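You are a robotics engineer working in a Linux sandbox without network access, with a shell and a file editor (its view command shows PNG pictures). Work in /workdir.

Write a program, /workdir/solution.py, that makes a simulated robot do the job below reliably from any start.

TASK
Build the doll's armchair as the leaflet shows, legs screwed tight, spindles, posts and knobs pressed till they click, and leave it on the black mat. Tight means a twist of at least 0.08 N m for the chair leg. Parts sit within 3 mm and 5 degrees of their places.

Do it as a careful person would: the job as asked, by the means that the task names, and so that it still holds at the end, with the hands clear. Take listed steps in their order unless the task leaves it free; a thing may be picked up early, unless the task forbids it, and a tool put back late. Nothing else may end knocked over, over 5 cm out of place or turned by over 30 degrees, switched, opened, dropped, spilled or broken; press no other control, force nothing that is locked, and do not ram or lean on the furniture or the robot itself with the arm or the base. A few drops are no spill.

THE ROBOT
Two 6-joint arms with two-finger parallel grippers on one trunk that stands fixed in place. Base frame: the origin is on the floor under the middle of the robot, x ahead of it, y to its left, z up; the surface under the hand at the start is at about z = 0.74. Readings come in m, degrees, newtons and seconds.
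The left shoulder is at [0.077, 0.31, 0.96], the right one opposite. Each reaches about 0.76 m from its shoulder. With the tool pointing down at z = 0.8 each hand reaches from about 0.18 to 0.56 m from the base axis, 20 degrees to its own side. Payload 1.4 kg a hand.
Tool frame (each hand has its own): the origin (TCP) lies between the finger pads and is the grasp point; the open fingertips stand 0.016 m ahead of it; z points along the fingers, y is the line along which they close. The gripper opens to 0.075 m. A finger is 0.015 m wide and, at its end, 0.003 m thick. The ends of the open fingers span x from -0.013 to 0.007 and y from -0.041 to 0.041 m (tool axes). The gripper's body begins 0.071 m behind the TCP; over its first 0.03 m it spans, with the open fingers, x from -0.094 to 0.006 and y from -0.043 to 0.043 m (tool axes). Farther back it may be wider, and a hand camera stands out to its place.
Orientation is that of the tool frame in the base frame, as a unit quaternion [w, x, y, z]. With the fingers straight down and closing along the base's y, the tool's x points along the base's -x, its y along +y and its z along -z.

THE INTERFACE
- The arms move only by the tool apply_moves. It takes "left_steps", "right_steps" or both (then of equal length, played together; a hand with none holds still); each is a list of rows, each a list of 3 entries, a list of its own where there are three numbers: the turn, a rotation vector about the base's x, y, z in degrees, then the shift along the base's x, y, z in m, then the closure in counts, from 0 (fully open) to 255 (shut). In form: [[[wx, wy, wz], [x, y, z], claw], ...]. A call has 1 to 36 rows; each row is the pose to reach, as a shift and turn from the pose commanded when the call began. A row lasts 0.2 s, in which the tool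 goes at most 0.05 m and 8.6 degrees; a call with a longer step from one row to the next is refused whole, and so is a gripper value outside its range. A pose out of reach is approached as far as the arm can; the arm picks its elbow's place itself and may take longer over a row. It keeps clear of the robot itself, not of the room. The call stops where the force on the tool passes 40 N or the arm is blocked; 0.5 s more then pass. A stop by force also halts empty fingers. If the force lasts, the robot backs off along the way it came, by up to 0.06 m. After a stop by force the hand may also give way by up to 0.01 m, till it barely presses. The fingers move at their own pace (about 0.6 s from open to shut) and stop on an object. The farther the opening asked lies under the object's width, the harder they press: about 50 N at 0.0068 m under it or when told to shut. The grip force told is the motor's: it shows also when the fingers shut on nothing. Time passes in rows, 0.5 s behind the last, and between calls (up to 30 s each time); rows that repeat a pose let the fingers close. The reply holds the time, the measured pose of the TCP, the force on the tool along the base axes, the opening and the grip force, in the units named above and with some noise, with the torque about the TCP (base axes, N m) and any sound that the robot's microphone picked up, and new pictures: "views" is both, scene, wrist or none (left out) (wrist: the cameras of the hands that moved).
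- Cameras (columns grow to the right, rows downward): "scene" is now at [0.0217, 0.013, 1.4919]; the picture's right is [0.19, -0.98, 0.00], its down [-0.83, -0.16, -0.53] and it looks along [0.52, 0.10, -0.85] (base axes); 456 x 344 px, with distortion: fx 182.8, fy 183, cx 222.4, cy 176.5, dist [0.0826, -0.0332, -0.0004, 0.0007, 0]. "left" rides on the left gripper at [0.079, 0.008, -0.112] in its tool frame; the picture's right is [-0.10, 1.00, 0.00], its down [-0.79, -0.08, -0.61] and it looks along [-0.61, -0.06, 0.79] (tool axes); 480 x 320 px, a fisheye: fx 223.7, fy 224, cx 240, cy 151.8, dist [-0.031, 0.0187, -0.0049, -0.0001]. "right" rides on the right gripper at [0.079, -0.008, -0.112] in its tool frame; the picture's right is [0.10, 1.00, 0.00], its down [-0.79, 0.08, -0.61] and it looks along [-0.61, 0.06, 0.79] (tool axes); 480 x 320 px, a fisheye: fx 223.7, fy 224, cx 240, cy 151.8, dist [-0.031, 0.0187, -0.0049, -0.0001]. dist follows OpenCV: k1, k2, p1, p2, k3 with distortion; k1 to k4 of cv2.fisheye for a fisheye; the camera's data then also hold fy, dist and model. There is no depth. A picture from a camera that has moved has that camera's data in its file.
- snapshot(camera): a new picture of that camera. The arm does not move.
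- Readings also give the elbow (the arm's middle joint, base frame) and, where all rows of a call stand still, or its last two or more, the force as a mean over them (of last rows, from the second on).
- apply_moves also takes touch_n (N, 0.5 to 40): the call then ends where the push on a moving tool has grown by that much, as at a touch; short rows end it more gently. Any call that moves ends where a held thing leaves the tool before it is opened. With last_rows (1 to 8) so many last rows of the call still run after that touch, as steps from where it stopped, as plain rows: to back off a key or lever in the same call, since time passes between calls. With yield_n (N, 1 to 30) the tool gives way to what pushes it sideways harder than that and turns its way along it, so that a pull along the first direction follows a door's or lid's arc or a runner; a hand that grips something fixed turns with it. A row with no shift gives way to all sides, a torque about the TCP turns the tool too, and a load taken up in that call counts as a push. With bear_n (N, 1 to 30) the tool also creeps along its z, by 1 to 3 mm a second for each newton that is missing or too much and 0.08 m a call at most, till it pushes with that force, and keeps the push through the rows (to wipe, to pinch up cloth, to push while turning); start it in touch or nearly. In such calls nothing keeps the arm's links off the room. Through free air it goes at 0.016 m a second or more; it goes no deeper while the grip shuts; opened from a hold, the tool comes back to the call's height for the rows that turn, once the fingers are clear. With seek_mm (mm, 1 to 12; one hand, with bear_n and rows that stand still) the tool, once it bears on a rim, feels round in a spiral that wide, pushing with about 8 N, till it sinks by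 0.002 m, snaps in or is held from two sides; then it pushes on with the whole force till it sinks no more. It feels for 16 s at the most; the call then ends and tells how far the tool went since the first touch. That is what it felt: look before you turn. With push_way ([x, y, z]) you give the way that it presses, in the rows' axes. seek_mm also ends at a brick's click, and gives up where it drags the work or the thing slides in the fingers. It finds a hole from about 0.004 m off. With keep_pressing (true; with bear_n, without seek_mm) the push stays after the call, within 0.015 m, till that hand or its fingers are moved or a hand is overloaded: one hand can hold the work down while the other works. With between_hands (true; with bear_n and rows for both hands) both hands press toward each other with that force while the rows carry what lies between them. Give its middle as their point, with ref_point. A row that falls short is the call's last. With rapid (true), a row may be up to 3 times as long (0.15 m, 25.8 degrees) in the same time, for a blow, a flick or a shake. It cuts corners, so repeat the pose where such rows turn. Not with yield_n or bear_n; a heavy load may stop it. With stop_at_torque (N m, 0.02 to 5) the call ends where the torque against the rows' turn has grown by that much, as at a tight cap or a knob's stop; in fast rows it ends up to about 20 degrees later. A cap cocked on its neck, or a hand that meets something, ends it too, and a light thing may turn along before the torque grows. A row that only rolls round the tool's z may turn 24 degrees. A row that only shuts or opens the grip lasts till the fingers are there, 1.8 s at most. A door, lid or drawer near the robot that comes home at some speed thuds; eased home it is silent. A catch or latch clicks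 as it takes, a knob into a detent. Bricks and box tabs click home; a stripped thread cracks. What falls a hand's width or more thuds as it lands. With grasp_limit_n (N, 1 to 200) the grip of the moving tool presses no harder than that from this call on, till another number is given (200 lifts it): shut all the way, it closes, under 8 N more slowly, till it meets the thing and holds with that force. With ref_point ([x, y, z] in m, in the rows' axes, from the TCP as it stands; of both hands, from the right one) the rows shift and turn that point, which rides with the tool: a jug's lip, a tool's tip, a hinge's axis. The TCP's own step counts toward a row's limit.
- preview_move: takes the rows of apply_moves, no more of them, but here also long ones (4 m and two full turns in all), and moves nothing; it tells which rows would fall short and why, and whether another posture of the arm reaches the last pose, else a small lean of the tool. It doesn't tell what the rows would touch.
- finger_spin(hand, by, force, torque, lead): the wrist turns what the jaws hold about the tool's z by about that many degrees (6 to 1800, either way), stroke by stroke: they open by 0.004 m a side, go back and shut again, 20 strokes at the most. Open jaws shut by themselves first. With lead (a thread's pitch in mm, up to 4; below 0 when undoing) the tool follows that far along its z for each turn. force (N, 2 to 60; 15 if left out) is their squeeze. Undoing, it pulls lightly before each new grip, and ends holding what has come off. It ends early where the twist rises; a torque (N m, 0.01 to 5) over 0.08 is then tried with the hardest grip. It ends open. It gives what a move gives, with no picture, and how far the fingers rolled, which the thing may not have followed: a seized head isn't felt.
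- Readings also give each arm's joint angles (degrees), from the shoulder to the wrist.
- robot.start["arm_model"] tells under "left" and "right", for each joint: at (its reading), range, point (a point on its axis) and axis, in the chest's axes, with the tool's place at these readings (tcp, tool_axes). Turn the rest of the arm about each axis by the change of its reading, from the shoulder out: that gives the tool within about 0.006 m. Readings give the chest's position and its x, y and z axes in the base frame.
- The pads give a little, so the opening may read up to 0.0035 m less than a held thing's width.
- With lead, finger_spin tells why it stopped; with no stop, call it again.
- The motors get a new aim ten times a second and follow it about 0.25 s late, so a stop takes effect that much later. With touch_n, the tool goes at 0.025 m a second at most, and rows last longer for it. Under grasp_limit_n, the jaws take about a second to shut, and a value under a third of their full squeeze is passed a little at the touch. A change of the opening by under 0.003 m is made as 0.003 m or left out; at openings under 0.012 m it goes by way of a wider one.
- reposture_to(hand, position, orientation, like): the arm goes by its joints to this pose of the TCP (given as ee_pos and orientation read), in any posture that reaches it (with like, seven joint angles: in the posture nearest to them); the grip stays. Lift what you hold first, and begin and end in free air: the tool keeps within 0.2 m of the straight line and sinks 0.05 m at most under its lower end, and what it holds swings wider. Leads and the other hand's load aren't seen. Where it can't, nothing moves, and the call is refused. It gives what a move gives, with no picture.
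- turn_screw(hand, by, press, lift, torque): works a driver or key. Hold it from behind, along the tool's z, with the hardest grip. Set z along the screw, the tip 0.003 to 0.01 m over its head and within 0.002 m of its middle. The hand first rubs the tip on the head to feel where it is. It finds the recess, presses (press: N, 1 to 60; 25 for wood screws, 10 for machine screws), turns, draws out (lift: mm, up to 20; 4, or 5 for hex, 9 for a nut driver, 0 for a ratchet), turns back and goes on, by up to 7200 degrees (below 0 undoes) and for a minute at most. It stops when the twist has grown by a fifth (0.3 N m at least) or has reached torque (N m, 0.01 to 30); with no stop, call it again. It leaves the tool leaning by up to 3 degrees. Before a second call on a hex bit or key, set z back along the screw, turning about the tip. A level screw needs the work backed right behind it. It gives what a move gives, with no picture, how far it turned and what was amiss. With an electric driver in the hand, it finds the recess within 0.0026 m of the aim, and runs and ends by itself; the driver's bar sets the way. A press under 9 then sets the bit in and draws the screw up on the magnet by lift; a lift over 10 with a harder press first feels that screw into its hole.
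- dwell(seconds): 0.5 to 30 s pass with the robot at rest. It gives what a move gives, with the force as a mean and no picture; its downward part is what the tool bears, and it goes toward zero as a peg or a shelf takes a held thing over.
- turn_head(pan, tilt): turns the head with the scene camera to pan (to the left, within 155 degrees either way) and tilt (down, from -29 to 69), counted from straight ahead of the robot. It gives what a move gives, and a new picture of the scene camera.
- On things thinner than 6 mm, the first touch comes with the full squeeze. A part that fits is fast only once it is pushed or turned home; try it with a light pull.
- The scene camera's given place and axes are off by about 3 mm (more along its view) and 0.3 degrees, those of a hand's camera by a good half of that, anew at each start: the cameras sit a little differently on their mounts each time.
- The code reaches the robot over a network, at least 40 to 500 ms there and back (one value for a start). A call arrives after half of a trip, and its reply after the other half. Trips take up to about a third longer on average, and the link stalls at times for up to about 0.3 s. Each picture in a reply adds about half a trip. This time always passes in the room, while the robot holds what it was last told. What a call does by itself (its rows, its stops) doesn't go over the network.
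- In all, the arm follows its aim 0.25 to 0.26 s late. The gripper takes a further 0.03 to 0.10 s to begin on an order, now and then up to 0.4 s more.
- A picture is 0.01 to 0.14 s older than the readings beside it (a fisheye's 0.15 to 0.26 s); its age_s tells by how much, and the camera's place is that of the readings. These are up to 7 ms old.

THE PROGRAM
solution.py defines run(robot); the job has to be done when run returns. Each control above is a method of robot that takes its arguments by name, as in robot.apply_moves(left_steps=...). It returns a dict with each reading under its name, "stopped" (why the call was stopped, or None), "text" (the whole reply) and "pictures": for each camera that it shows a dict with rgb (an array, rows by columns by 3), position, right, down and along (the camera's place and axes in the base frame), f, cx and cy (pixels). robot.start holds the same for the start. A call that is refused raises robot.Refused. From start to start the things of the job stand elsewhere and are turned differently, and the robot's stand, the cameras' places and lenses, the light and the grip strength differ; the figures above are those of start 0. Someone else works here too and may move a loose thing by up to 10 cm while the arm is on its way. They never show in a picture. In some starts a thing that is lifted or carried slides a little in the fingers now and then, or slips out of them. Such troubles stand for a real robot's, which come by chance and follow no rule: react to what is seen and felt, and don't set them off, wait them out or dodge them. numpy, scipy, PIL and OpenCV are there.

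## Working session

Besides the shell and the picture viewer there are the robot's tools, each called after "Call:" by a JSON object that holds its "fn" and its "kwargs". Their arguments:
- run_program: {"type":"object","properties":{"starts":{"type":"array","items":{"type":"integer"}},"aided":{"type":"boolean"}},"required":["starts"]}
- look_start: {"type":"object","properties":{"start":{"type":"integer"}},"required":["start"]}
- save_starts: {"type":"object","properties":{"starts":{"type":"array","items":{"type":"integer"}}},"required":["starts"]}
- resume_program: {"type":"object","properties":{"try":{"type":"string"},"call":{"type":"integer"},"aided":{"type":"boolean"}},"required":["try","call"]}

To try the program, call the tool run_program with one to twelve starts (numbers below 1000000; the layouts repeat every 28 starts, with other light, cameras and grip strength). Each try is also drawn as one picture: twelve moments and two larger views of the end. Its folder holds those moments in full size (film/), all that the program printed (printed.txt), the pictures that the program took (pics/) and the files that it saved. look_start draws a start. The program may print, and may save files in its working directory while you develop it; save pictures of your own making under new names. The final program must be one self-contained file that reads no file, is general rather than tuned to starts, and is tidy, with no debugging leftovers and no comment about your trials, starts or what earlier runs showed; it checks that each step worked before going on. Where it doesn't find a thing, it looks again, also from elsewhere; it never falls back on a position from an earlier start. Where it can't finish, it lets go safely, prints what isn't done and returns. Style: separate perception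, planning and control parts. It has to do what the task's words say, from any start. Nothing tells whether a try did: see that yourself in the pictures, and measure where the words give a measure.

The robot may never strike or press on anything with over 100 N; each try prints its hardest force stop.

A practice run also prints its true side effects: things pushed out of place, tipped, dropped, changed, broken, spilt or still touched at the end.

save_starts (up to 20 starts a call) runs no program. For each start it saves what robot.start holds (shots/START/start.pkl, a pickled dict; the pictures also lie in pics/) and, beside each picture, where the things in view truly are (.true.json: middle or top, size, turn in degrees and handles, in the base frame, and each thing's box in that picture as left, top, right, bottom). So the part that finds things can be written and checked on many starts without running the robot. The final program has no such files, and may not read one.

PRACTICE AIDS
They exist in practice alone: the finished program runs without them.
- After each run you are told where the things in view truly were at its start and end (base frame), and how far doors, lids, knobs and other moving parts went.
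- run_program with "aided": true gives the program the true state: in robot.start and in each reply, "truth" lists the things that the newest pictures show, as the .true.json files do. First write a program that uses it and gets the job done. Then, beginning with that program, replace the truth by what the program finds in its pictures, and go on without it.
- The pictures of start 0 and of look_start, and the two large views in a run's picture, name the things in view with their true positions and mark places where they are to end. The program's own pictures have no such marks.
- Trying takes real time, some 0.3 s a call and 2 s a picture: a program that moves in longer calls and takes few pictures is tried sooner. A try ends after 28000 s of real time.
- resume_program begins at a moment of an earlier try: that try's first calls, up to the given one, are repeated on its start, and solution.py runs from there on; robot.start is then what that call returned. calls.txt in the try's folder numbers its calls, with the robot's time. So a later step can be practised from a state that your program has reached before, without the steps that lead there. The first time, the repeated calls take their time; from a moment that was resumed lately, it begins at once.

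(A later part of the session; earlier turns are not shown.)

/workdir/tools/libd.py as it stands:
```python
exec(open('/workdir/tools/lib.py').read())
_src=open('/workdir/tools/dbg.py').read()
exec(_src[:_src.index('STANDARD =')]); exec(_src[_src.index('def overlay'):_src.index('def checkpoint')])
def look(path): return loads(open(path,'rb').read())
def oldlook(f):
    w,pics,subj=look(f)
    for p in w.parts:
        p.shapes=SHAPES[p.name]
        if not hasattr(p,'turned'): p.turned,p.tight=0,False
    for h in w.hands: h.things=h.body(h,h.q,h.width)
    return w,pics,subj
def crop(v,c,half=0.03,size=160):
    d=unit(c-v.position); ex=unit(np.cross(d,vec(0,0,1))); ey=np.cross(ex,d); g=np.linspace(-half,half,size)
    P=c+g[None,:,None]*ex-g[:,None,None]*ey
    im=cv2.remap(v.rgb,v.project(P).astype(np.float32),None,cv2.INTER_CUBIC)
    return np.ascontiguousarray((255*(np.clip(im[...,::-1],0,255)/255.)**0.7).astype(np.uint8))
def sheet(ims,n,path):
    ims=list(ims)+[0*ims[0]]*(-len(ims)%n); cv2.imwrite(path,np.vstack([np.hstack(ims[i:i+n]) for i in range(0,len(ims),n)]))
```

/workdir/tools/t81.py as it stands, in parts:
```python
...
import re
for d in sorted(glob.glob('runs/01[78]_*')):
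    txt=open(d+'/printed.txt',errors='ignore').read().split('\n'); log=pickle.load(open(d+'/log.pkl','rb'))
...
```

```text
truly, at the end (base frame, m): chair seat middle [0.398, 0.01, 0.846], turned -106.0 degrees; chair arm middle [0.385, -0.054, 0.922], turned -106.0 degrees; chair arm middle [0.42, 0.069, 0.922], turned -106.0 degrees; crest rail middle [0.45, -0.005, 1.007], turned 74.0 degrees; chair leg middle [0.328, -0.037, 0.792], turned -105.0 degrees; chair leg middle [0.362, 0.086, 0.792], turned -134.0 degrees; chair leg middle [0.438, -0.068, 0.792], turned -46.0 degrees; dark back spindle middle [0.457, 0.024, 0.926], turned -46.0 degrees; dark back spindle middle [0.449, -0.005, 0.926], turned -1.0 degrees; dark back spindle middle [0.441, -0.034, 0.926], turned -16.0 degrees; tall back post middle [0.467, 0.057, 0.94], turned 30.0 degrees; tall back post middle [0.432, -0.066, 0.94], turned -31.0 degrees; short arm post middle [0.382, 0.081, 0.889], turned -31.0 degrees; short arm post middle [0.347, -0.043, 0.889], turned -30.0 degrees; acorn knob middle [0.467, 0.057, 1.034], turned 105.0 degrees; acorn knob middle [0.432, -0.066, 1.034], turned 122.0 degrees
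2 -0.5] | r  r[ 0.06 -0.21 -0.12] t[-0.9  0.3 -0. ] | knob 0.73 r[-0.58  1.64  2.67] t[-0.   0.3 -0.6] | seat 0.77 r[-0.04  0.05  0.23] t[ 0.  -0.6 -0.1]
[820 1833s w2675] left [0.4626 0.0569 1.0447] q [-24.   1. 136. -51. -22.  -2.] lag [ 0.7  0.7  1.  -1.5 -1.1 -0.3] F [-0.8 -0.5  2.8] M [0.08 0.04 0.03] w 17.7 miss [ 2.2 -0.1 -3.1] [0.3 0.7 0.2]
[822 1833s w2678] look 0.81/615 0.92/295 | l  r[ 0.17  0.05 -0.16] t[-0.1 -0.5 -0.1] | r  r[-0.14 -0.01 -0.03] t[-0.2  0.1  0.1] | knob 0.67 r[ 1.4  -0.16 -3.05] t[ 0.2 -0.2  0.2] | seat 0.85 r[ 0.01 -0.01  0.12] t[ 0.3  0.3 -0.1]
[826 1837s w2682]   settle False knob pins [[0.5, 1.1, 10.8]] tilt [-0.2  0.6 -0. ] F [-0.7 -0.7  2.5] click False
[827 1840s w2686] left [0.4613 0.0565 1.0409] q [-25.   2. 139. -56. -17.  -3.] lag [ 0.1  1.   0.7  0.2 -0.1 -0.4] F [-0.5  1.2  3.7] M [ 0.08  0.08 -0.07] w 17.7 miss [ 0.7 -1.   5.3] [-0.6 -1.1  0.1]
[827 1840s w2686]   rel knob pins [[1.4, -0.1, 10.5]] tilt [ 0.4 -1.2  0.1] F [-0.5  1.2  3.7] click False
[827 1840s w2686] ##   landed 12.0 knob pins [[1.4, -0.1, 10.5]] tilt [ 0.4 -1.2  0.1] F [-0.5  1.2  3.7] click False
[829 1849s w2707] left [0.4619 0.0576 1.0327] q [-25.   2. 139. -55. -17.  -3.] lag [ 0.9  0.3  0.5 -0.6 -1.4 -0.1] F [ 1.  -0.9  4.1] M [0.04 0.12 0.07] w 17.7 miss [ 1.4  0.2 -4.9] [0.2 0.4 0.4]
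[829 1849s w2707]   rel knob pins [[0.7, 1.1, 2.0]] tilt [-0.2  0.4  0.4] F [ 1.  -0.9  4.1] click False
[829 1849s w2707] ##   scrubbed knob pins [[0.7, 1.1, 2.0]] tilt [-0.2  0.4  0.4] F [ 1.  -0.9  4.1] click False
[829 1849s w2707] ##  engaged 12.0 knob pins [[0.7, 1.1, 2.0]] tilt [-0.2  0.4  0.4] F [ 1.  -0.9  4.1] click False
[830 1851s w2710] left [0.4623 0.0583 1.0334] q [-25.   3. 139. -56. -17.  -3.] lag [ 0.5  1.2  1.  -0.9 -0.8 -0. ] F [-0.9 -0.2  3.5] M [0.03 0.1  0.06] w 17.7 miss [1.7 0.9 3.8] [-0.2 -0.5  0.1]
[830 1851s w2710]   rel knob pins [[0.7, 1.9, 2.9]] tilt [ 0.2 -0.5  0.1] F [-0.9 -0.2  3.5] click False
[831 1858s w2724] apply_moves heard: snap
[831 1858s w2724] ##   push 19.0 knob pins [[0.2, 2.0, 1.5]] tilt [ 0.5 -0.8 -0.2] F [0.1 0.  1.5] click True 
[834 1865s w2730] left [0.4256 0.0959 1.028 ] q [-20.  -7. 150. -58. -22.  -3.] lag [ 0.8 -0.8  0.7  0.3 -1.  -0.4] F [ 1.9 -2.3 -0.1] M [ 0.02 -0.02  0.07] w 29.6 miss [ 0.6 -0.1 -1.2] [0.  0.2 0.1]
[834 1865s w2730] CHECKPOINT ## mounted knob
[839 1878s w2740] look 0.86/787 | seat 0.78 r[-0.02  0.03  0.21] t[1.5 0.3 0.2]
[841 1880s w2742] ## undone []
[841 1880s w2742] ## END cpu 192

start 106: the program ran to its end; ended at 2171 s after 991 calls; force stops 0; side effects: none; picture: runs/020_start106/film.png
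truly, at the start (base frame, m): black mat top [0.38, 0.088, 0.742], turned -90.0 degrees; chair seat middle [0.359, 0.1, 0.757], turned 83.0 degrees; chair arm middle [0.384, 0.318, 0.747], turned 20.0 degrees; chair arm middle [0.686, 0.436, 0.747], turned 146.0 degrees; crest rail middle [0.262, -0.139, 0.753], turned -76.0 degrees; chair leg middle [0.49, 0.427, 0.796], turned 90.0 degrees; chair leg middle [0.49, 0.371, 0.796], turned 90.0 degrees; chair leg middle [0.49, 0.315, 0.796], turned 90.0 degrees; chair leg middle [0.49, 0.259, 0.796], turned 90.0 degrees; dark back spindle middle [0.38, -0.101, 0.826], turned -90.0 degrees; dark back spindle middle [0.38, -0.147, 0.826], turned -90.0 degrees; dark back spindle middle [0.38, -0.193, 0.826], turned -90.0 degrees; tall back post middle [0.49, -0.196, 0.84], turned -90.0 degrees; tall back post middle [0.49, -0.244, 0.84], turned -90.0 degrees; short arm post middle [0.49, -0.1, 0.789], turned -90.0 degrees; short arm post middle [0.49, -0.148, 0.789], turned -90.0 degrees
truly, at the end (base frame, m): chair seat middle [0.359, 0.076, 0.846], turned -85.0 degrees; chair arm middle [0.369, 0.013, 0.922], turned -85.0 degrees; chair arm middle [0.358, 0.14, 0.922], turned -85.0 degrees; crest rail middle [0.412, 0.081, 1.007], turned -85.0 degrees; chair leg middle [0.299, 0.135, 0.792], turned -41.0 degrees; chair leg middle [0.31, 0.008, 0.792], turned -160.0 degrees; dark back spindle middle [0.409, 0.111, 0.926], turned -40.0 degrees; dark back spindle middle [0.412, 0.081, 0.926], turned -10.0 degrees; dark back spindle middle [0.415, 0.051, 0.926], turned -25.0 degrees; tall back post middle [0.406, 0.145, 0.94], turned -55.0 degrees; tall back post middle [0.418, 0.017, 0.94], turned -39.0 degrees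; short arm post middle [0.319, 0.137, 0.889], turned -12.0 degrees; short arm post middle [0.33, 0.009, 0.889], turned -25.0 degrees; acorn knob middle [0.406, 0.145, 1.034], turned 104.0 degrees; acorn knob middle [0.418, 0.017, 1.034], turned 150.0 degrees; red finial middle [0.32, 0.695, 0.751], turned -90.0 degrees
0.4  1.  -0.3 -0.1] F [ 0.6 -0.7  2.2] M [-0.06 -0.05  0.06] w 36.7 miss [-1.6  1.9 -0.4] [-0.   0.1 -0.2]
[963 2115s w2952]   settle True [-0.  -0.3 -0.1]
[964 2117s w2953] ##  took left  knob held [0.224 0.477 0.749] x25 z[0.91 0.42 0.  ] lean 30 w 17.8
[965 2119s w2956] left [0.2266 0.4769 0.7958] q [ 37.  45. 100.  66.  10.  13.] lag [-1.4 -1.7 -1.6  2.2 -0.9 -0.6] F [-1.8 -1.1 -1.2] M [ 0.06 -0.01  0.02] w 17.8 miss [-0.8 -1.3  1.3] [-0.2  0.1  0.2]
[970 2128s w2977] look 0.80/513 0.79/419 | l  r[-0.15  0.39 -0.05] t[-0.4  0.6 -1. ] | r  r[ 0.21  0.11 -0.08] t[-0.5  0.1 -0.7] | knob 0.84 r[-1.66  0.11  0.05] t[-0.8 -0.4 -0.3] | seat 0.76 r[-0.11  0.01  0.18] t[-1.2 -1.4 -0.1]
[971 2131s w2980] left [0.3969 0.1562 1.0531] q [ -7.  -4. 107.  37. -48.  45.] lag [-1.  -1.5 -1.1  1.7  0.8 -0.2] F [3.2 0.5 2.1] M [-0.01  0.05 -0.04] w 17.8 miss [-1.2  0.1 -0.5] [-0.5  0.2  0.3]
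[973 2131s w2982] look 0.75/598 0.78/418 | l  r[-0.05  0.13 -0.05] t[-0.1  0.3 -1. ] | r  r[-0.01 -0.02 -0.01] t[ 0.2 -0.3 -0.2] | knob 0.79 r[ 0.24 -0.28 -0.16] t[ 0.2  0.  -0.1] | seat 0.72 r[-0.06  0.01 -0.07] t[-0.1 -0.4  0.1]
[977 2136s w2988]   settle False knob pins [[-0.2, -0.9, 17.9]] tilt [ 0.3 -0.5 -0.2] F [ 2.4 -0.2  1.1] click False
[978 2139s w2995] left [0.3991 0.1555 1.0402] q [ -8.  -3. 109.  35. -48.  45.] lag [-1.5 -0.9 -0.4  1.2  0.9 -0.3] F [0.6 2.5 3.6] M [-0.04  0.04 -0.06] w 17.8 miss [ 1.  -0.4 -1.4] [-0.4  0.7  0.1]
[978 2139s w2995]   rel knob pins [[0.8, 0.6, 3.6]] tilt [-0.8 -0.1  0.1] F [0.6 2.5 3.6] click False
[978 2139s w2995] ##  engaged 12.0 knob pins [[0.8, 0.6, 3.6]] tilt [-0.8 -0.1  0.1] F [0.6 2.5 3.6] click False
[979 2140s w3001] left [0.399  0.1557 1.0394] q [ -8.  -4. 110.  33. -48.  45.] lag [-1.5 -1.5 -0.7  1.8  0.9  0.2] F [3.6 0.9 2. ] M [0.01 0.06 0.01] w 17.8 miss [ 0.9 -0.3  3.8] [-0.4 -1.  -0.2]
[979 2140s w3001]   rel knob pins [[0.8, 0.9, 2.9]] tilt [ 0.8 -0.7 -0.2] F [3.6 0.9 2. ] click False
[980 2148s w3019] apply_moves heard: snap
[980 2148s w3019] ##   push 19.0 knob pins [[0.8, 1.1, 1.2]] tilt [ 1.1 -0.7 -0.3] F [ 0.6 -1.1 -0.7] click True 
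[983 2155s w3029] left [0.3814 0.1968 1.0668] q [  1.  -6. 105.  48. -54.  56.] lag [-0.8 -1.6 -2.4  3.1 -0.   0.4] F [-0.1 -1.2 -2. ] M [0.01 0.   0.05] w 29.8 miss [-0.3 -1.3  3.7] [-0.9 -0.7 -0.4]
[983 2155s w3029] CHECKPOINT ## mounted knob
[989 2168s w3043] look 0.82/656 | seat 0.74 r[ 0.02  0.02 -0.37] t[ 0.6 -0.1  0.1]
[991 2171s w3046] ## undone []
[991 2171s w3046] ## END cpu 207

start 108: the program ran to its end; ended at 1970 s after 878 calls; force stops 1, the hardest at 40 N; side effects: none; picture: runs/020_start108/film.png
truly, at the start (base frame, m): black mat top [0.38, -0.012, 0.742], turned -90.0 degrees; chair seat middle [0.401, -0.025, 0.757], turned 83.0 degrees; chair arm middle [0.313, 0.43, 0.747], turned 54.0 degrees; chair arm middle [0.205, -0.029, 0.747], turned -15.0 degrees; crest rail middle [0.268, -0.257, 0.753], turned 68.0 degrees; chair leg middle [0.49, 0.327, 0.796], turned 90.0 degrees; chair leg middle [0.49, 0.271, 0.796], turned 90.0 degrees; chair leg middle [0.49, 0.215, 0.796], turned 90.0 degrees; chair leg middle [0.49, 0.159, 0.796], turned 90.0 degrees; dark back spindle middle [0.38, -0.202, 0.826], turned -90.0 degrees; dark back spindle middle [0.38, -0.247, 0.826], turned -90.0 degrees; dark back spindle middle [0.38, -0.293, 0.826], turned -90.0 degrees; tall back post middle [0.49, -0.296, 0.84], turned -90.0 degrees; tall back post middle [0.49, -0.345, 0.84], turned -90.0 degrees; short arm post middle [0.49, -0.2, 0.789], turned -90.0 degrees; short arm post middle [0.49, -0.248, 0.789], turned -90.0 degrees
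truly, at the end (base frame, m): chair seat middle [0.383, 0.0, 0.846], turned -164.0 degrees; chair arm middle [0.323, -0.022, 0.922], turned -164.0 degrees; chair arm middle [0.446, 0.013, 0.922], turned -164.0 degrees; crest rail middle [0.397, -0.051, 1.007], turned 16.0 degrees; chair leg middle [0.306, 0.035, 0.792], turned -165.0 degrees; chair leg middle [0.337, -0.075, 0.792], turned 151.0 degrees; chair leg middle [0.461, -0.04, 0.792], turned -62.0 degrees; dark back spindle middle [0.426, -0.043, 0.926], turned -135.0 degrees; dark back spindle middle [0.397, -0.051, 0.926], turned -59.0 degrees; dark back spindle middle [0.369, -0.06, 0.926], turned -75.0 degrees; tall back post middle [0.459, -0.034, 0.94], turned -14.0 degrees; tall back post middle [0.336, -0.069, 0.94], turned -59.0 degrees; short arm post middle [0.435, 0.051, 0.889], turned -74.0 degrees; short arm post middle [0.312, 0.016, 0.889], turned -59.0 degrees; acorn knob middle [0.459, -0.034, 1.034], turned 141.0 degrees; acorn knob middle [0.336, -0.069, 1.034], turned -164.0 degrees
-2.7  2.3  2. ] M [-0.05 -0.04  0.04] w 36.6 miss [1.1 0.8 0.6] [ 0.1  0.3 -0.1]
[856 1922s w2828]   settle True [1.1 0.8 0.6]
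[857 1924s w2829] ##  took left  knob held [0.329 0.237 0.749] x-35 z[ 0.82 -0.58  0.  ] lean 30 w 17.6
[858 1926s w2832] left [0.3325 0.2361 0.7913] q [-21.  49.  93.  65.   6.  14.] lag [ 0.2 -1.5  0.2  0.3  0.3  0.8] F [-0.1  0.  -1.7] M [-0.02 -0.05  0.03] w 17.6 miss [ 1.4  0.2 -2.6] [0.2 0.1 0. ]
[862 1933s w2842] look 0.72/510 0.82/485 | l  r[ 0.05 -0.13 -0.02] t[-0.3  0.1 -0.4] | r  r[-0.25  0.15  0.13] t[ 0.4 -0.3  0. ] | knob 0.81 r[ 0.77  0.25 -1.44] t[ 1.7 -0.1 -0.2] | seat 0.74 r[ 0.14 -0.18  0.25] t[ 0.7  0.8 -0.1]
[863 1936s w2845] left [ 0.325  -0.0672  1.0504] q [-71.  20.  76.  53.  55. -57.] lag [-0.5 -0.6 -0.1  0.2  0.7  0.1] F [ 1.2 -3.5  2.1] M [0.05 0.05 0.  ] w 17.6 miss [ 0.6  0.  -1.9] [-0.2 -0.1  0. ]
[865 1936s w2847] look 0.79/587 0.79/484 | l  r[-0.02 -0.04 -0.1 ] t[ 0.5 -0.  -0.3] | r  r[ 0.05  0.05 -0.05] t[-0.1 -0.8  0.1] | knob 0.81 r[-0.38  0.43  0.33] t[-0.3 -0.  -0. ] | seat 0.77 r[0.04 0.   0.1 ] t[-0.   0.1  0. ]
[865 1936s w2848]   settle True knob pins [[-0.4, -0.1, 14.8]] tilt [-0.7  0.4  0.3] F [ 1.2 -3.5  2.1] click False
[866 1939s w2851] left [ 0.325  -0.0672  1.0393] q [-71.  20.  79.  50.  55. -56.] lag [-0.5 -0.6  0.1 -0.   0.7  1. ] F [ 1.7 -6.3  2.9] M [ 0.03  0.03 -0.03] w 17.6 miss [ 0.2  0.2 -0.8] [-0.1 -0.  -0. ]
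[866 1939s w2851]   rel knob pins [[0.2, 0.2, 4.2]] tilt [-0.1 -0.  -0. ] F [ 1.7 -6.3  2.9] click False
[866 1939s w2851] ##  engaged 12.0 knob pins [[0.2, 0.2, 4.2]] tilt [-0.1 -0.  -0. ] F [ 1.7 -6.3  2.9] click False
[867 1940s w2854] left [ 0.3254 -0.0681  1.0382] q [-71.  20.  80.  48.  56. -56.] lag [-0.3 -0.3  0.9 -0.4 -0.2  0.2] F [-0.1 -1.8  3.1] M [ 0.02  0.09 -0.04] w 17.6 miss [ 0.5 -0.7  4.1] [-0.2 -0.9  0.1]
[867 1940s w2854]   rel knob pins [[0.7, -0.8, 3.2]] tilt [-0.2 -0.9  0.1] F [-0.1 -1.8  3.1] click False
[868 1947s w2872] apply_moves heard: snap
[868 1947s w2872] ##   push 19.0 knob pins [[0.7, -0.6, 1.5]] tilt [-0.3 -0.8  0.2] F [-0.1 -2.5  2.9] click True 
[871 1954s w2879] left [ 0.2808 -0.0684  1.0604] q [-77.  21.  72.  65.  59. -67.] lag [-0.7  0.6 -0.8  0.9  0.7 -0.3] F [ 2.   5.7 -3. ] M [-0.04  0.01 -0.04] w 29.6 miss [ 1.5  1.  -1. ] [ 0.3  0.  -0. ]
[871 1954s w2879] CHECKPOINT ## mounted knob
[876 1968s w2888] look 0.85/758 | seat 0.77 r[-0.05  0.    0.28] t[0.4 0.5 0.1]
[878 1970s w2889] ## undone []
[878 1970s w2889] ## END cpu 289

start 110: the program ran to its end; ended at 2047 s after 793 calls; force stops 0; side effects: none; picture: runs/020_start110/film.png
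truly, at the start (base frame, m): black mat top [0.43, 0.038, 0.742], turned -90.0 degrees; chair seat middle [0.414, 0.042, 0.757], turned 101.0 degrees; chair arm middle [0.593, 0.471, 0.747], turned 43.0 degrees; chair arm middle [0.328, 0.396, 0.747], turned -55.0 degrees; crest rail middle [0.326, -0.179, 0.753], turned -157.0 degrees; chair leg middle [0.54, 0.377, 0.796], turned 90.0 degrees; chair leg middle [0.54, 0.321, 0.796], turned 90.0 degrees; chair leg middle [0.54, 0.265, 0.796], turned 90.0 degrees; chair leg middle [0.54, 0.209, 0.796], turned 90.0 degrees; dark back spindle middle [0.43, -0.152, 0.826], turned -90.0 degrees; dark back spindle middle [0.43, -0.197, 0.826], turned -90.0 degrees; dark back spindle middle [0.43, -0.243, 0.826], turned -90.0 degrees; tall back post middle [0.54, -0.246, 0.84], turned -90.0 degrees; tall back post middle [0.54, -0.295, 0.84], turned -90.0 degrees; short arm post middle [0.54, -0.15, 0.789], turned -90.0 degrees; short arm post middle [0.54, -0.198, 0.789], turned -90.0 degrees
truly, at the end (base frame, m): chair seat middle [0.431, 0.035, 0.846], turned -136.0 degrees; chair arm middle [0.387, -0.012, 0.922], turned -136.0 degrees; chair arm middle [0.481, 0.076, 0.922], turned -136.0 degrees; crest rail middle [0.467, -0.003, 1.007], turned -136.0 degrees; chair leg middle [0.347, 0.031, 0.792], turned -108.0 degrees; chair leg middle [0.425, -0.052, 0.792], turned -165.0 degrees; chair leg middle [0.518, 0.037, 0.792], turned -47.0 degrees; dark back spindle middle [0.489, 0.017, 0.926], turned -47.0 degrees; dark back spindle middle [0.467, -0.003, 0.926], turned -47.0 degrees; dark back spindle middle [0.446, -0.024, 0.926], turned -62.0 degrees; tall back post middle [0.514, 0.041, 0.94], turned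 -32.0 degrees; tall back post middle [0.421, -0.047, 0.94], turned -47.0 degrees; short arm post middle [0.453, 0.105, 0.889], turned -46.0 degrees; short arm post middle [0.36, 0.016, 0.889], turned -61.0 degrees; acorn knob middle [0.514, 0.041, 1.034], turned 75.0 degrees; acorn knob middle [0.421, -0.047, 1.034], turned 160.0 degrees
0.5 -1.2] | knob 0.74 r[ 1.33  2.05 -2.57] t[ 0.5 -0.2 -2.4] | seat 0.76 r[-0.02  0.19  0.08] t[0.5 0.8 0. ]
[772 1990s w2749] left [ 0.413  -0.046   1.0467] q [-58.  10. 125. -48.  44.  -3.] lag [-0.7  1.2  0.7 -1.8  0.8  0.9] F [0.1 0.2 2.8] M [ 0.04  0.03 -0.04] w 17.7 miss [-2.5  1.5 -1.5] [-0.1  0.3 -0.2]
[774 1990s w2752] look 0.76/530 0.81/677 | l  r[-0.04 -0.2   0.01] t[ 0.7  0.4 -0.2] | r  r[ 0.03  0.02 -0.01] t[ 0.1 -0.  -0.1] | knob 0.73 r[-0.02  0.39 -0.46] t[ 0.1 -0.1  0. ] | seat 0.78 r[-0.01  0.12  0.01] t[-0.2 -0.   0.2]
[778 1997s w2760]   settle False knob pins [[-1.0, 0.0, 11.8]] tilt [ 0.1  0.3 -0.3] F [ 0.  -1.1  3.7] click False
[779 2000s w2764] left [ 0.4143 -0.0464  1.0415] q [-58.  12. 126. -52.  44.  -2.] lag [-0.4  1.6  0.8 -0.8  1.   0.7] F [ 0.1 -0.2  2.1] M [ 0.06  0.03 -0.02] w 17.7 miss [-1.1  1.   5.3] [-1.2 -0.5 -0.3]
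[779 2000s w2764]   rel knob pins [[-1.2, 0.5, 10.4]] tilt [-1.  -0.8 -0.3] F [ 0.1 -0.2  2.1] click False
[779 2000s w2764] ##   landed 12.0 knob pins [[-1.2, 0.5, 10.4]] tilt [-1.  -0.8 -0.3] F [ 0.1 -0.2  2.1] click False
[781 2010s w2783] left [ 0.413  -0.0474  1.0333] q [-58.  12. 126. -51.  44.  -2.] lag [-0.7  0.6  0.5 -1.5  1.   0.3] F [ 0.8 -1.7  3.9] M [ 0.    0.01 -0.03] w 17.7 miss [-2.4  0.1 -4.9] [ 0.7  0.3 -0.5]
[781 2010s w2783]   rel knob pins [[-2.4, -0.6, 2.0]] tilt [ 0.6  0.5 -0.5] F [ 0.8 -1.7  3.9] click False
[781 2010s w2783] ##   scrubbed knob pins [[-2.4, -0.6, 2.0]] tilt [ 0.6  0.5 -0.5] F [ 0.8 -1.7  3.9] click False
[781 2010s w2783] ##  engaged 12.0 knob pins [[-2.4, -0.6, 2.0]] tilt [ 0.6  0.5 -0.5] F [ 0.8 -1.7  3.9] click False
[782 2012s w2789] left [ 0.4139 -0.0468  1.034 ] q [-58.  13. 126. -53.  44.  -2.] lag [ 0.2  1.4  0.7 -1.   1.  -0.1] F [-0.6 -1.5  2.6] M [0.11 0.03 0.01] w 17.7 miss [-1.5  0.6  3.8] [-0.7 -0.4 -0.3]
[782 2012s w2789]   rel knob pins [[-1.5, 0.1, 2.9]] tilt [-0.6 -0.6 -0.3] F [-0.6 -1.5  2.6] click False
[783 2020s w2804] apply_moves heard: snap
[783 2020s w2804] ##   push 19.0 knob pins [[-1.0, 0.2, 1.6]] tilt [-1.  -1.  -0.1] F [-0.9  0.1  2.2] click True 
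[786 2028s w2813] left [ 0.3618 -0.0319  1.03  ] q [-64.   6. 136. -58.  51.  -2.] lag [-0.8 -0.3  0.5 -1.2  0.9  0.6] F [ 2.  -2.7 -0.9] M [ 0.03  0.01 -0.05] w 29.7 miss [-1.8  2.   0.5] [-0.5 -0.1 -0.2]
[786 2028s w2813] CHECKPOINT ## mounted knob
[791 2043s w2823] look 0.87/729 | seat 0.79 r[-0.03 -0.07 -0.67] t[-0.   0.3 -0. ]
[793 2047s w2826] ## undone []
[793 2047s w2826] ## END cpu 151

start 111: the program ran to its end; ended at 2411 s after 972 calls; force stops 0; side effects: none; picture: runs/020_start111/film.png
truly, at the start (base frame, m): black mat top [0.43, -0.062, 0.742], turned -90.0 degrees; chair seat middle [0.429, -0.069, 0.757], turned 95.0 degrees; chair arm middle [0.247, 0.024, 0.747], turned 164.0 degrees; chair arm middle [0.428, 0.344, 0.747], turned 148.0 degrees; crest rail middle [0.48, -0.307, 0.753], turned 96.0 degrees; chair leg middle [0.54, 0.277, 0.796], turned 90.0 degrees; chair leg middle [0.54, 0.221, 0.796], turned 90.0 degrees; chair leg middle [0.54, 0.165, 0.796], turned 90.0 degrees; chair leg middle [0.54, 0.109, 0.796], turned 90.0 degrees; dark back spindle middle [0.43, -0.252, 0.826], turned -90.0 degrees; dark back spindle middle [0.43, -0.297, 0.826], turned -90.0 degrees; dark back spindle middle [0.43, -0.343, 0.826], turned -90.0 degrees; tall back post middle [0.54, -0.346, 0.84], turned -90.0 degrees; tall back post middle [0.54, -0.395, 0.84], turned -90.0 degrees; short arm post middle [0.54, -0.25, 0.789], turned -90.0 degrees; short arm post middle [0.54, -0.298, 0.789], turned -90.0 degrees
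truly, at the end (base frame, m): black mat top [0.43, -0.062, 0.742], turned -90.0 degrees; chair seat middle [0.421, -0.06, 0.846], turned -119.0 degrees; chair arm middle [0.394, -0.119, 0.922], turned -119.0 degrees; chair arm middle [0.456, -0.007, 0.922], turned -119.0 degrees; crest rail middle [0.467, -0.086, 1.007], turned 61.0 degrees; chair leg middle [0.342, -0.09, 0.792], turned -119.0 degrees; chair leg middle [0.404, 0.022, 0.792], turned -30.0 degrees; chair leg middle [0.441, -0.145, 0.792], turned -75.0 degrees; chair leg middle [0.503, -0.033, 0.792], turned -59.0 degrees; dark back spindle middle [0.482, -0.06, 0.926], turned -45.0 degrees; dark back spindle middle [0.467, -0.086, 0.926], turned -14.0 degrees; dark back spindle middle [0.452, -0.112, 0.926], turned -29.0 degrees; tall back post middle [0.498, -0.03, 0.94], turned 16.0 degrees; tall back post middle [0.436, -0.142, 0.94], turned -30.0 degrees; short arm post middle [0.421, 0.012, 0.889], turned -44.0 degrees; short arm post middle [0.359, -0.099, 0.889], turned -44.0 degrees
 -0.12  0.02] t[-0.5 -0.1  0.2] | knob 0.63 r[ 1.32 -1.1  -1.08] t[0.5 0.  0.2] | seat 0.79 r[-0.04  0.11  0.49] t[ 0.9 -1.  -0.1]
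[951 2359s w3305] left [ 0.4975 -0.0275  1.0443] q [-29.  16. 116. -43. -27.  -0.] lag [-0.4  0.7  0.1 -0.1  0.3 -0.2] F [0.5 0.7 1.5] M [0.06 0.05 0.  ] w 17.5 miss [ 0.5 -1.6 -2.8] [-0.2  0.6  0.1]
[953 2359s w3310] look 0.80/606 0.83/240 | l  r[-0.03 -0.02  0.05] t[ 1.2  0.1 -0.1] | r  r[-0.02  0.09 -0.  ] t[ 0.1  0.  -0.2] | knob 0.68 r[-0.9  -2.23  0.65] t[ 1.  -0.  -0.3] | seat 0.81 r[-0.    0.01 -0.06] t[ 0.2 -0.2  0.3]
[957 2365s w3320]   settle False knob pins [[-0.8, -0.2, 17.2]] tilt [-0.6 -0.2  0.1] F [-2.9  2.9 -0.2] click False
[958 2368s w3326] left [ 0.4975 -0.0273  1.0409] q [-29.  16. 115. -40. -27.   2.] lag [-0.5  1.1  0.5 -0.1  0.3  0.5] F [-0.2  1.1  1.6] M [0.05 0.15 0.05] w 17.5 miss [ 0.8 -1.5  4.9] [-0.6 -0.3  0.1]
[958 2368s w3326]   rel knob pins [[1.8, -0.1, 10.0]] tilt [-0.1 -0.7  0.1] F [-0.2  1.1  1.6] click False
[958 2368s w3326] ##   landed 12.0 knob pins [[1.8, -0.1, 10.0]] tilt [-0.1 -0.7  0.1] F [-0.2  1.1  1.6] click False
[960 2377s w3363] left [ 0.497  -0.0256  1.0325] q [-29.  16. 115. -39. -28.   2.] lag [ 0.1  0.1 -0.1 -0.5 -0.3  0.2] F [ 0.9 -0.5  2.6] M [0.03 0.02 0.01] w 17.5 miss [ 0.2  0.2 -5.5] [ 0.2  0.9 -0. ]
[960 2377s w3363]   rel knob pins [[-0.1, 0.1, 1.4]] tilt [-0.7  0.6 -0. ] F [ 0.9 -0.5  2.6] click False
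[960 2377s w3363] ##   scrubbed knob pins [[-0.1, 0.1, 1.4]] tilt [-0.7  0.6 -0. ] F [ 0.9 -0.5  2.6] click False
[960 2377s w3363] ##  engaged 12.0 knob pins [[-0.1, 0.1, 1.4]] tilt [-0.7  0.6 -0. ] F [ 0.9 -0.5  2.6] click False
[961 2379s w3372] left [ 0.497  -0.0255  1.0333] q [-29.  16. 116. -41. -28.   2.] lag [-0.5  1.3  0.3 -0.7  0.6  0.2] F [-1.   0.8  1.2] M [0.05 0.13 0.02] w 17.5 miss [0.3 0.2 3.3] [-0.2 -0.1 -0. ]
[961 2379s w3372]   rel knob pins [[0.0, 0.3, 2.3]] tilt [-0.1 -0.2 -0. ] F [-1.   0.8  1.2] click False
[962 2387s w3405] apply_moves heard: snap
[962 2387s w3405] ##   push 19.0 knob pins [[0.8, 0.5, 0.7]] tilt [ 0.4 -1.  -0.1] F [-1.6  0.5  0.7] click True 
[965 2394s w3423] left [0.4702 0.018  1.0325] q [-25.   8. 127. -45. -32.   2.] lag [ 0.1 -0.6  0.1 -0.1 -0.2  0.3] F [ 2.3 -1.7 -0.5] M [0.04 0.08 0.08] w 29.6 miss [ 0.3 -0.5 -1. ] [-0.2  0.2 -0.2]
[965 2394s w3423] CHECKPOINT ## mounted knob
[970 2408s w3444] look 0.85/702 | seat 0.77 r[-0.04 -0.01 -0.33] t[ 0.9 -0.1  0.1]
[972 2411s w3448] ## undone []
[972 2411s w3448] ## END cpu 258
```

```bash
cd /workdir; for s in 84 86 88 109 98 101 104 105 106 108 110 111; do echo "== $s"; grep -a "## TROUBLE\|stopped in\|out of reach (\|push 25\|push 32" runs/020_start$s/printed.txt | cut -c1-190 | head -14; done
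```

```text
== 84
[748 1712s w2460] ## TROUBLE the knob is not where it should be check_grip < take < take_as_planned < pick_up < bring < mount < persist
[757 1729s w2480] ## TROUBLE no way to bring the knob to its place plan_carry < bring < mount < persist
[759 1734s w2484] ## TROUBLE no way to bring the knob to its place plan_carry < bring < mount < persist
[761 1737s w2487] ## TROUBLE no way to bring the knob to its place plan_carry < bring < mount < persist
[763 1740s w2492] ## TROUBLE no way to bring the knob to its place plan_carry < bring < mount < persist
== 86
[826 1829s w2803] ## TROUBLE the knob is not where it should be look < watch < present < mount < persist
== 88
[72 170s w274] ## TROUBLE a straight move is out of the right hand's reach glide < glide < arc < screw < mount < persist
== 109
[320 791s w1152] apply_moves stopped in row 2 (left hand): the force on the tool passed its limit at 46 N (the readings are from after the stop); the commanded pose is now the measured one
[321 792s w1153] ## TROUBLE the leg is not where it should be check_grip < take < take_as_planned < pick_up < bring < mount < persist
[697 1717s w2383] apply_moves stopped in row 26 (right hand): the force on the tool passed its limit at 40 N (the readings are from after the stop); the commanded pose is now the measured on
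Trouble: the right hand was stopped: stopped in row 26 (right hand): the force on the tool passed its limit at 40 N (the readings are from after the stop); the commanded pose is now the meas
[697 1717s w2383] ## TROUBLE the right hand was stopped: stopped in row 26 (right hand): the force on the tool passed its limit at 40 N (the readings are from after the stop); the commanded 
[950 2365s w3448] ## TROUBLE the knob is not home verify < insert < mount < persist
== 98
[561 1274s w1855] apply_moves stopped in row 22 (right hand): the arm was blocked; the commanded pose is now the measured one
[561 1274s w1855] ##   push 25.0 short post pins [[11.6, 2.3, 9.0]] tilt [ 0.6 -2.8 -0. ] F [-2.1 -2.8  0.9] click False stopped in row 22 (right hand): the arm was blocked; the commanded po
[564 1276s w1861] ## TROUBLE the short post is not in its hole insert < mount < persist
== 101
== 104
[744 1872s w2553] ## TROUBLE the knob is not where it should be check_grip < take < take_as_planned < pick_up < bring < mount < persist
[823 2100s w2855] ##   push 25.0 knob pins [[-0.1, -1.0, 2.0]] tilt [-1.4 -0.9 -0.1] F [-0.3  1.4  2.2] click False 
[824 2104s w2865] apply_moves stopped in row 19 (left hand): the arm was blocked; the commanded pose is now the measured one
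[824 2104s w2865] ##   push 32.0 knob pins [[-3.2, -4.1, -0.8]] tilt [-1.5 -1.6 -0.1] F [-3.3  3.1  4.3] click False stopped in row 19 (left hand): the arm was blocked; the commanded pose is
[831 2113s w2885] ## TROUBLE the knob is not home verify < insert < mount < persist
== 105
== 106
[774 1724s w2440] apply_moves stopped in row 6 (left hand): the held thing left the tool; the commanded pose is now the measured one
Trouble: the left hand was stopped: stopped in row 6 (left hand): the held thing left the tool; the commanded pose is now the measured one
[774 1724s w2440] ## TROUBLE the left hand was stopped: stopped in row 6 (left hand): the held thing left the tool; the commanded pose is now the measured one check < travel < put_down < set
== 108
[428 971s w1493] apply_moves stopped in row 1 (left hand): the force on the tool passed its limit at 40 N (the readings are from after the stop); the commanded pose is now the measured one
[815 1806s w2658] ## TROUBLE the knob cannot be fitted in this grip present < mount < persist
== 110
== 111
```

```bash
cd /workdir && cat tools/L.sh; sed -i 's/runs\/01\[78\]_\*/runs\/02*/' tools/t81.py; export OMP_NUM_THREADS=1; python3 tools/t81.py | cut -c1-170; grep -a "knob" runs/020_start84/printed.txt | cut -c1-200 | head -30
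```

```text
L () 
{ 
    grep -a "^\[" runs/$1/printed.txt | awk -F'[][ ]' -v a=$2 -v b=$3 '$2>=a && $2<=b' | grep -av "\] apply_moves stops so far: [0-9]*$" | sed 's/hand out of reach, approached as far as the arm can//; s/ w[0-9]*\]/]/' | cut -c1-${4:-200}
}
20_101 45 [57.4] | -54    1 >  0  -0 h  7  | -92  -95 > -1  -0 h  3  | -98 -168 > -4  -2 h  7  | -88 -185 > -3  -2 h  1 
20_104 45 [59.7] | -58   -1 > -0  -0 h 14  | -89  -90 > -0  -0 h 14  | -97 -170 > -0  -0 h 12  | -81 -189 > -0  -0 h 13 
20_105 45 [56.7] | -60    0 > -0   0 h 10  | -91  -92 > -0  -0 h 10  |-102 -177 > -0  -0 h 12  | -83 -194 > -0  -0 h 15 
20_106 30 [52.9] | -91   -4 >  0   0 h 20  | -51  -92 > -0   0 h 21  |  16 -168 > -0  -0 h 19  |  66 -187 >  0   0 h 18 
20_108 45 [51.0] |-128   -0 > -0   0 h 12  | -86 -106 > -0  -0 h  8  |  -0 -195 > -0  -0 h 10  |  67 -213 >  0  -0 h 14 
20_109 29 [58.6] |   2   -3 >  0  -0 h  9  |  18  -99 >  0   0 h 12  |  34 -187 > -0  -0 h 17  |  39 -207 >  0  -0 h 15 
20_110 45 [59.1] | -65   -0 > -0  -0 h 15  | -97  -94 > -0   0 h 13  |-102 -176 > -0  -0 h 15  | -82 -196 > -0  -0 h 14 
20_111 45 [57.1] | -49   -0 > -0  -0 h  9  | -81  -86 > -0   0 h 11  | -93 -167 > -0  -0 h 13  | -79 -186 > -0  -0 h 13 
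20_84 45 [50.4] | -61   -1 > -0   0 h 14  | -96  -94 > -0  -0 h 10  |-103 -178 > -3  -1 h  8  | -83 -197 > -1  -0 h 12 
20_86 30 [56.5] |-159   -0 > -1   0 h 12  |-113  -87 > -0   0 h 14  | -12 -168 > -0  -0 h 16  |  68 -183 >  0   0 h 14 
20_88 45 [58.8] | -59   -1 > -0  -0 h  8  | -93  -91 > -0  -0 h 12  |-101 -172 > -0  -0 h 15  | -84 -193 > -1  -0 h 12 
20_98 45 [56.5] | -61    1 > -1  -0 h 12  | -93  -91 > -3  -1 h  7  |-103 -174 > -3  -2 h  8  | -93 -196 > -1  -1 h 12 
[36 80s w124] identify 0.92 knob loose [0.358 0.431 0.749] x20 z[0.94 0.34 0.  ]
[36 80s w124] ##  inspect [0.356 0.429 0.749] True knob loose [0.358 0.431 0.749] x20 z[0.94 0.34 0.  ]
[38 88s w136] identify 0.79 knob loose [0.675 0.328 0.749] x38 z[0.78 0.62 0.  ]
[38 88s w136] ##  inspect [0.68  0.33  0.749] True knob loose [0.675 0.328 0.749] x38 z[0.78 0.62 0.  ]
[743 1701s w2449] look 0.82/170 | l  r[-0.26  0.03 -0.04] t[0.4 1.3 1. ] | knob 0.62 r[-0.27 -0.    0.  ] t[-0.   0.4 -0. ]
[745 1703s w2453] look 0.88/183 | l  r[-0.03  0.04  0.1 ] t[0.4 0.7 0.2] | knob 0.61 r[-1.    0.01  0.  ] t[-0.   0.1 -0.3]
Trouble: the knob is not where it should be
[748 1712s w2460] ## TROUBLE the knob is not where it should be check_grip < take < take_as_planned < pick_up < bring < mount < persist
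[754 1723s w2472] identify 0.92 knob loose [0.682 0.304 0.749] x-67 z[-0.37  0.87 -0.34]
[757 1729s w2479] identify 0.89 knob loose [0.716 0.306 0.749] x-81 z[-0.14  0.93 -0.34]
[757 1729s w2479] ##  inspect [0.675 0.328 0.749] True knob loose [0.716 0.306 0.749] x-81 z[-0.14  0.93 -0.34]
Trouble: no way to bring the knob to its place
[757 1729s w2480] ## TROUBLE no way to bring the knob to its place plan_carry < bring < mount < persist
Trouble: no way to bring the knob to its place
[759 1734s w2484] ## TROUBLE no way to bring the knob to its place plan_carry < bring < mount < persist
Trouble: no way to bring the knob to its place
[761 1737s w2487] ## TROUBLE no way to bring the knob to its place plan_carry < bring < mount < persist
Trouble: no way to bring the knob to its place
[763 1740s w2492] ## TROUBLE no way to bring the knob to its place plan_carry < bring < mount < persist
Trouble: no way to bring the knob to its place
[765 1743s w2496] ## GIVING UP no way to bring the knob to its place
[769 1758s w2508] ## undone ['2 x knob']
```

```bash
cd /workdir && . tools/L.sh; L 020_start84 740 757 210; ls runs/020_start84/look | tail -22 | tr '\n' ' '; python3 - <<'EOF'
import cv2,numpy as np
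d='/workdir/runs/020_start84/look/'
ims=[cv2.resize(cv2.imread(d+n),(720,480)) for n in ('0743.jpg','0745.jpg','0754_knob.jpg','0757_knob.jpg')]
cv2.imwrite('/tmp/s.png',np.vstack([np.hstack(ims[:2]),np.hstack(ims[2:])]))
EOF
```

```text
[740 1692s] look 0.84/607 0.81/591 | l  r[-0.    0.02  0.03] t[-0.1  0.1  0.1] | r  r[-0.03  0.18 -0.08] t[-1.   0.6 -1.1] | crest 0.82 r[ 0.23 -0.52  0.13] t[-0.1  1.2 -0.3] | seat 0.80 r[ 0.17  0.12 -0.  ] t[
[740 1692s] CHECKPOINT ## mounted crest
[743 1701s] look 0.82/170 | l  r[-0.26  0.03 -0.04] t[0.4 1.3 1. ] | knob 0.62 r[-0.27 -0.    0.  ] t[-0.   0.4 -0. ]
[744 1703s] left [0.6507 0.3284 0.7862] q [  4.  64.  56.  27.   0. -12.] lag [-0.3  0.8 -0.5 -0.  -0.4  0.2] F [-6.6 -0.7  0.7] M [ 0.02 -0.03  0.03] w 38.8 miss [-1.2  1.2  2.1] [-0.1  0.1  0.2]
[745 1703s] look 0.88/183 | l  r[-0.03  0.04  0.1 ] t[0.4 0.7 0.2] | knob 0.61 r[-1.    0.01  0.  ] t[-0.   0.1 -0.3]
[746 1707s] left [0.6697 0.3276 0.7632] q [  4.  73.  45.  29.   1. -13.] lag [-0.2  0.8 -0.5  0.5  0.4 -0.1] F [-8.1 -0.6 -0.1] M [-0.03 -0.05 -0.02] w 38.8 miss [ 1.2 -0.5  2.3] [-0.  -0.4  0. ]
[747 1708s]   settle True [ 0.8 -0.6  1.4]
[748 1712s] ## TROUBLE the knob is not where it should be check_grip < take < take_as_planned < pick_up < bring < mount < persist
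[752 1720s] left [0.6383 0.3252 0.7986] q [  4.  60.  61.  27.   1. -13.] lag [-0.3 -1.4  1.2 -0.9  0.1 -0.4] F [ 6.9  0.  -1.5] M [0.04 0.02 0.02] w 30.0 miss [ 0.  -0.2 -5.1] [ 0.1  0.3 -0. ]
[754 1723s] look 0.97/579 | l  r[ 0.06  0.13 -0.14] t[ 0.7 -2.3 -0. ]
[754 1723s] identify 0.92 knob loose [0.682 0.304 0.749] x-67 z[-0.37  0.87 -0.34]
[757 1729s] look 0.01/120 | l  r[-0.04 -0.09  0.01] t[-0.8  0.3 -0.5]
[757 1729s] identify 0.89 knob loose [0.716 0.306 0.749] x-81 z[-0.14  0.93 -0.34]
[757 1729s] ##  inspect [0.675 0.328 0.749] True knob loose [0.716 0.306 0.749] x-81 z[-0.14  0.93 -0.34]
[757 1729s] ## TROUBLE no way to bring the knob to its place plan_carry < bring < mount < persist
0715.jpg 0715.pkl 0717.jpg 0717.pkl 0725.jpg 0725.pkl 0728.jpg 0728.pkl 0733.jpg 0733.pkl 0740.jpg 0740.pkl 0743.jpg 0743.pkl 0745.jpg 0745.pkl 0754.jpg 0754.pkl 0754_knob.jpg 0757.jpg 0757.pkl 0757_knob.jpg 
```

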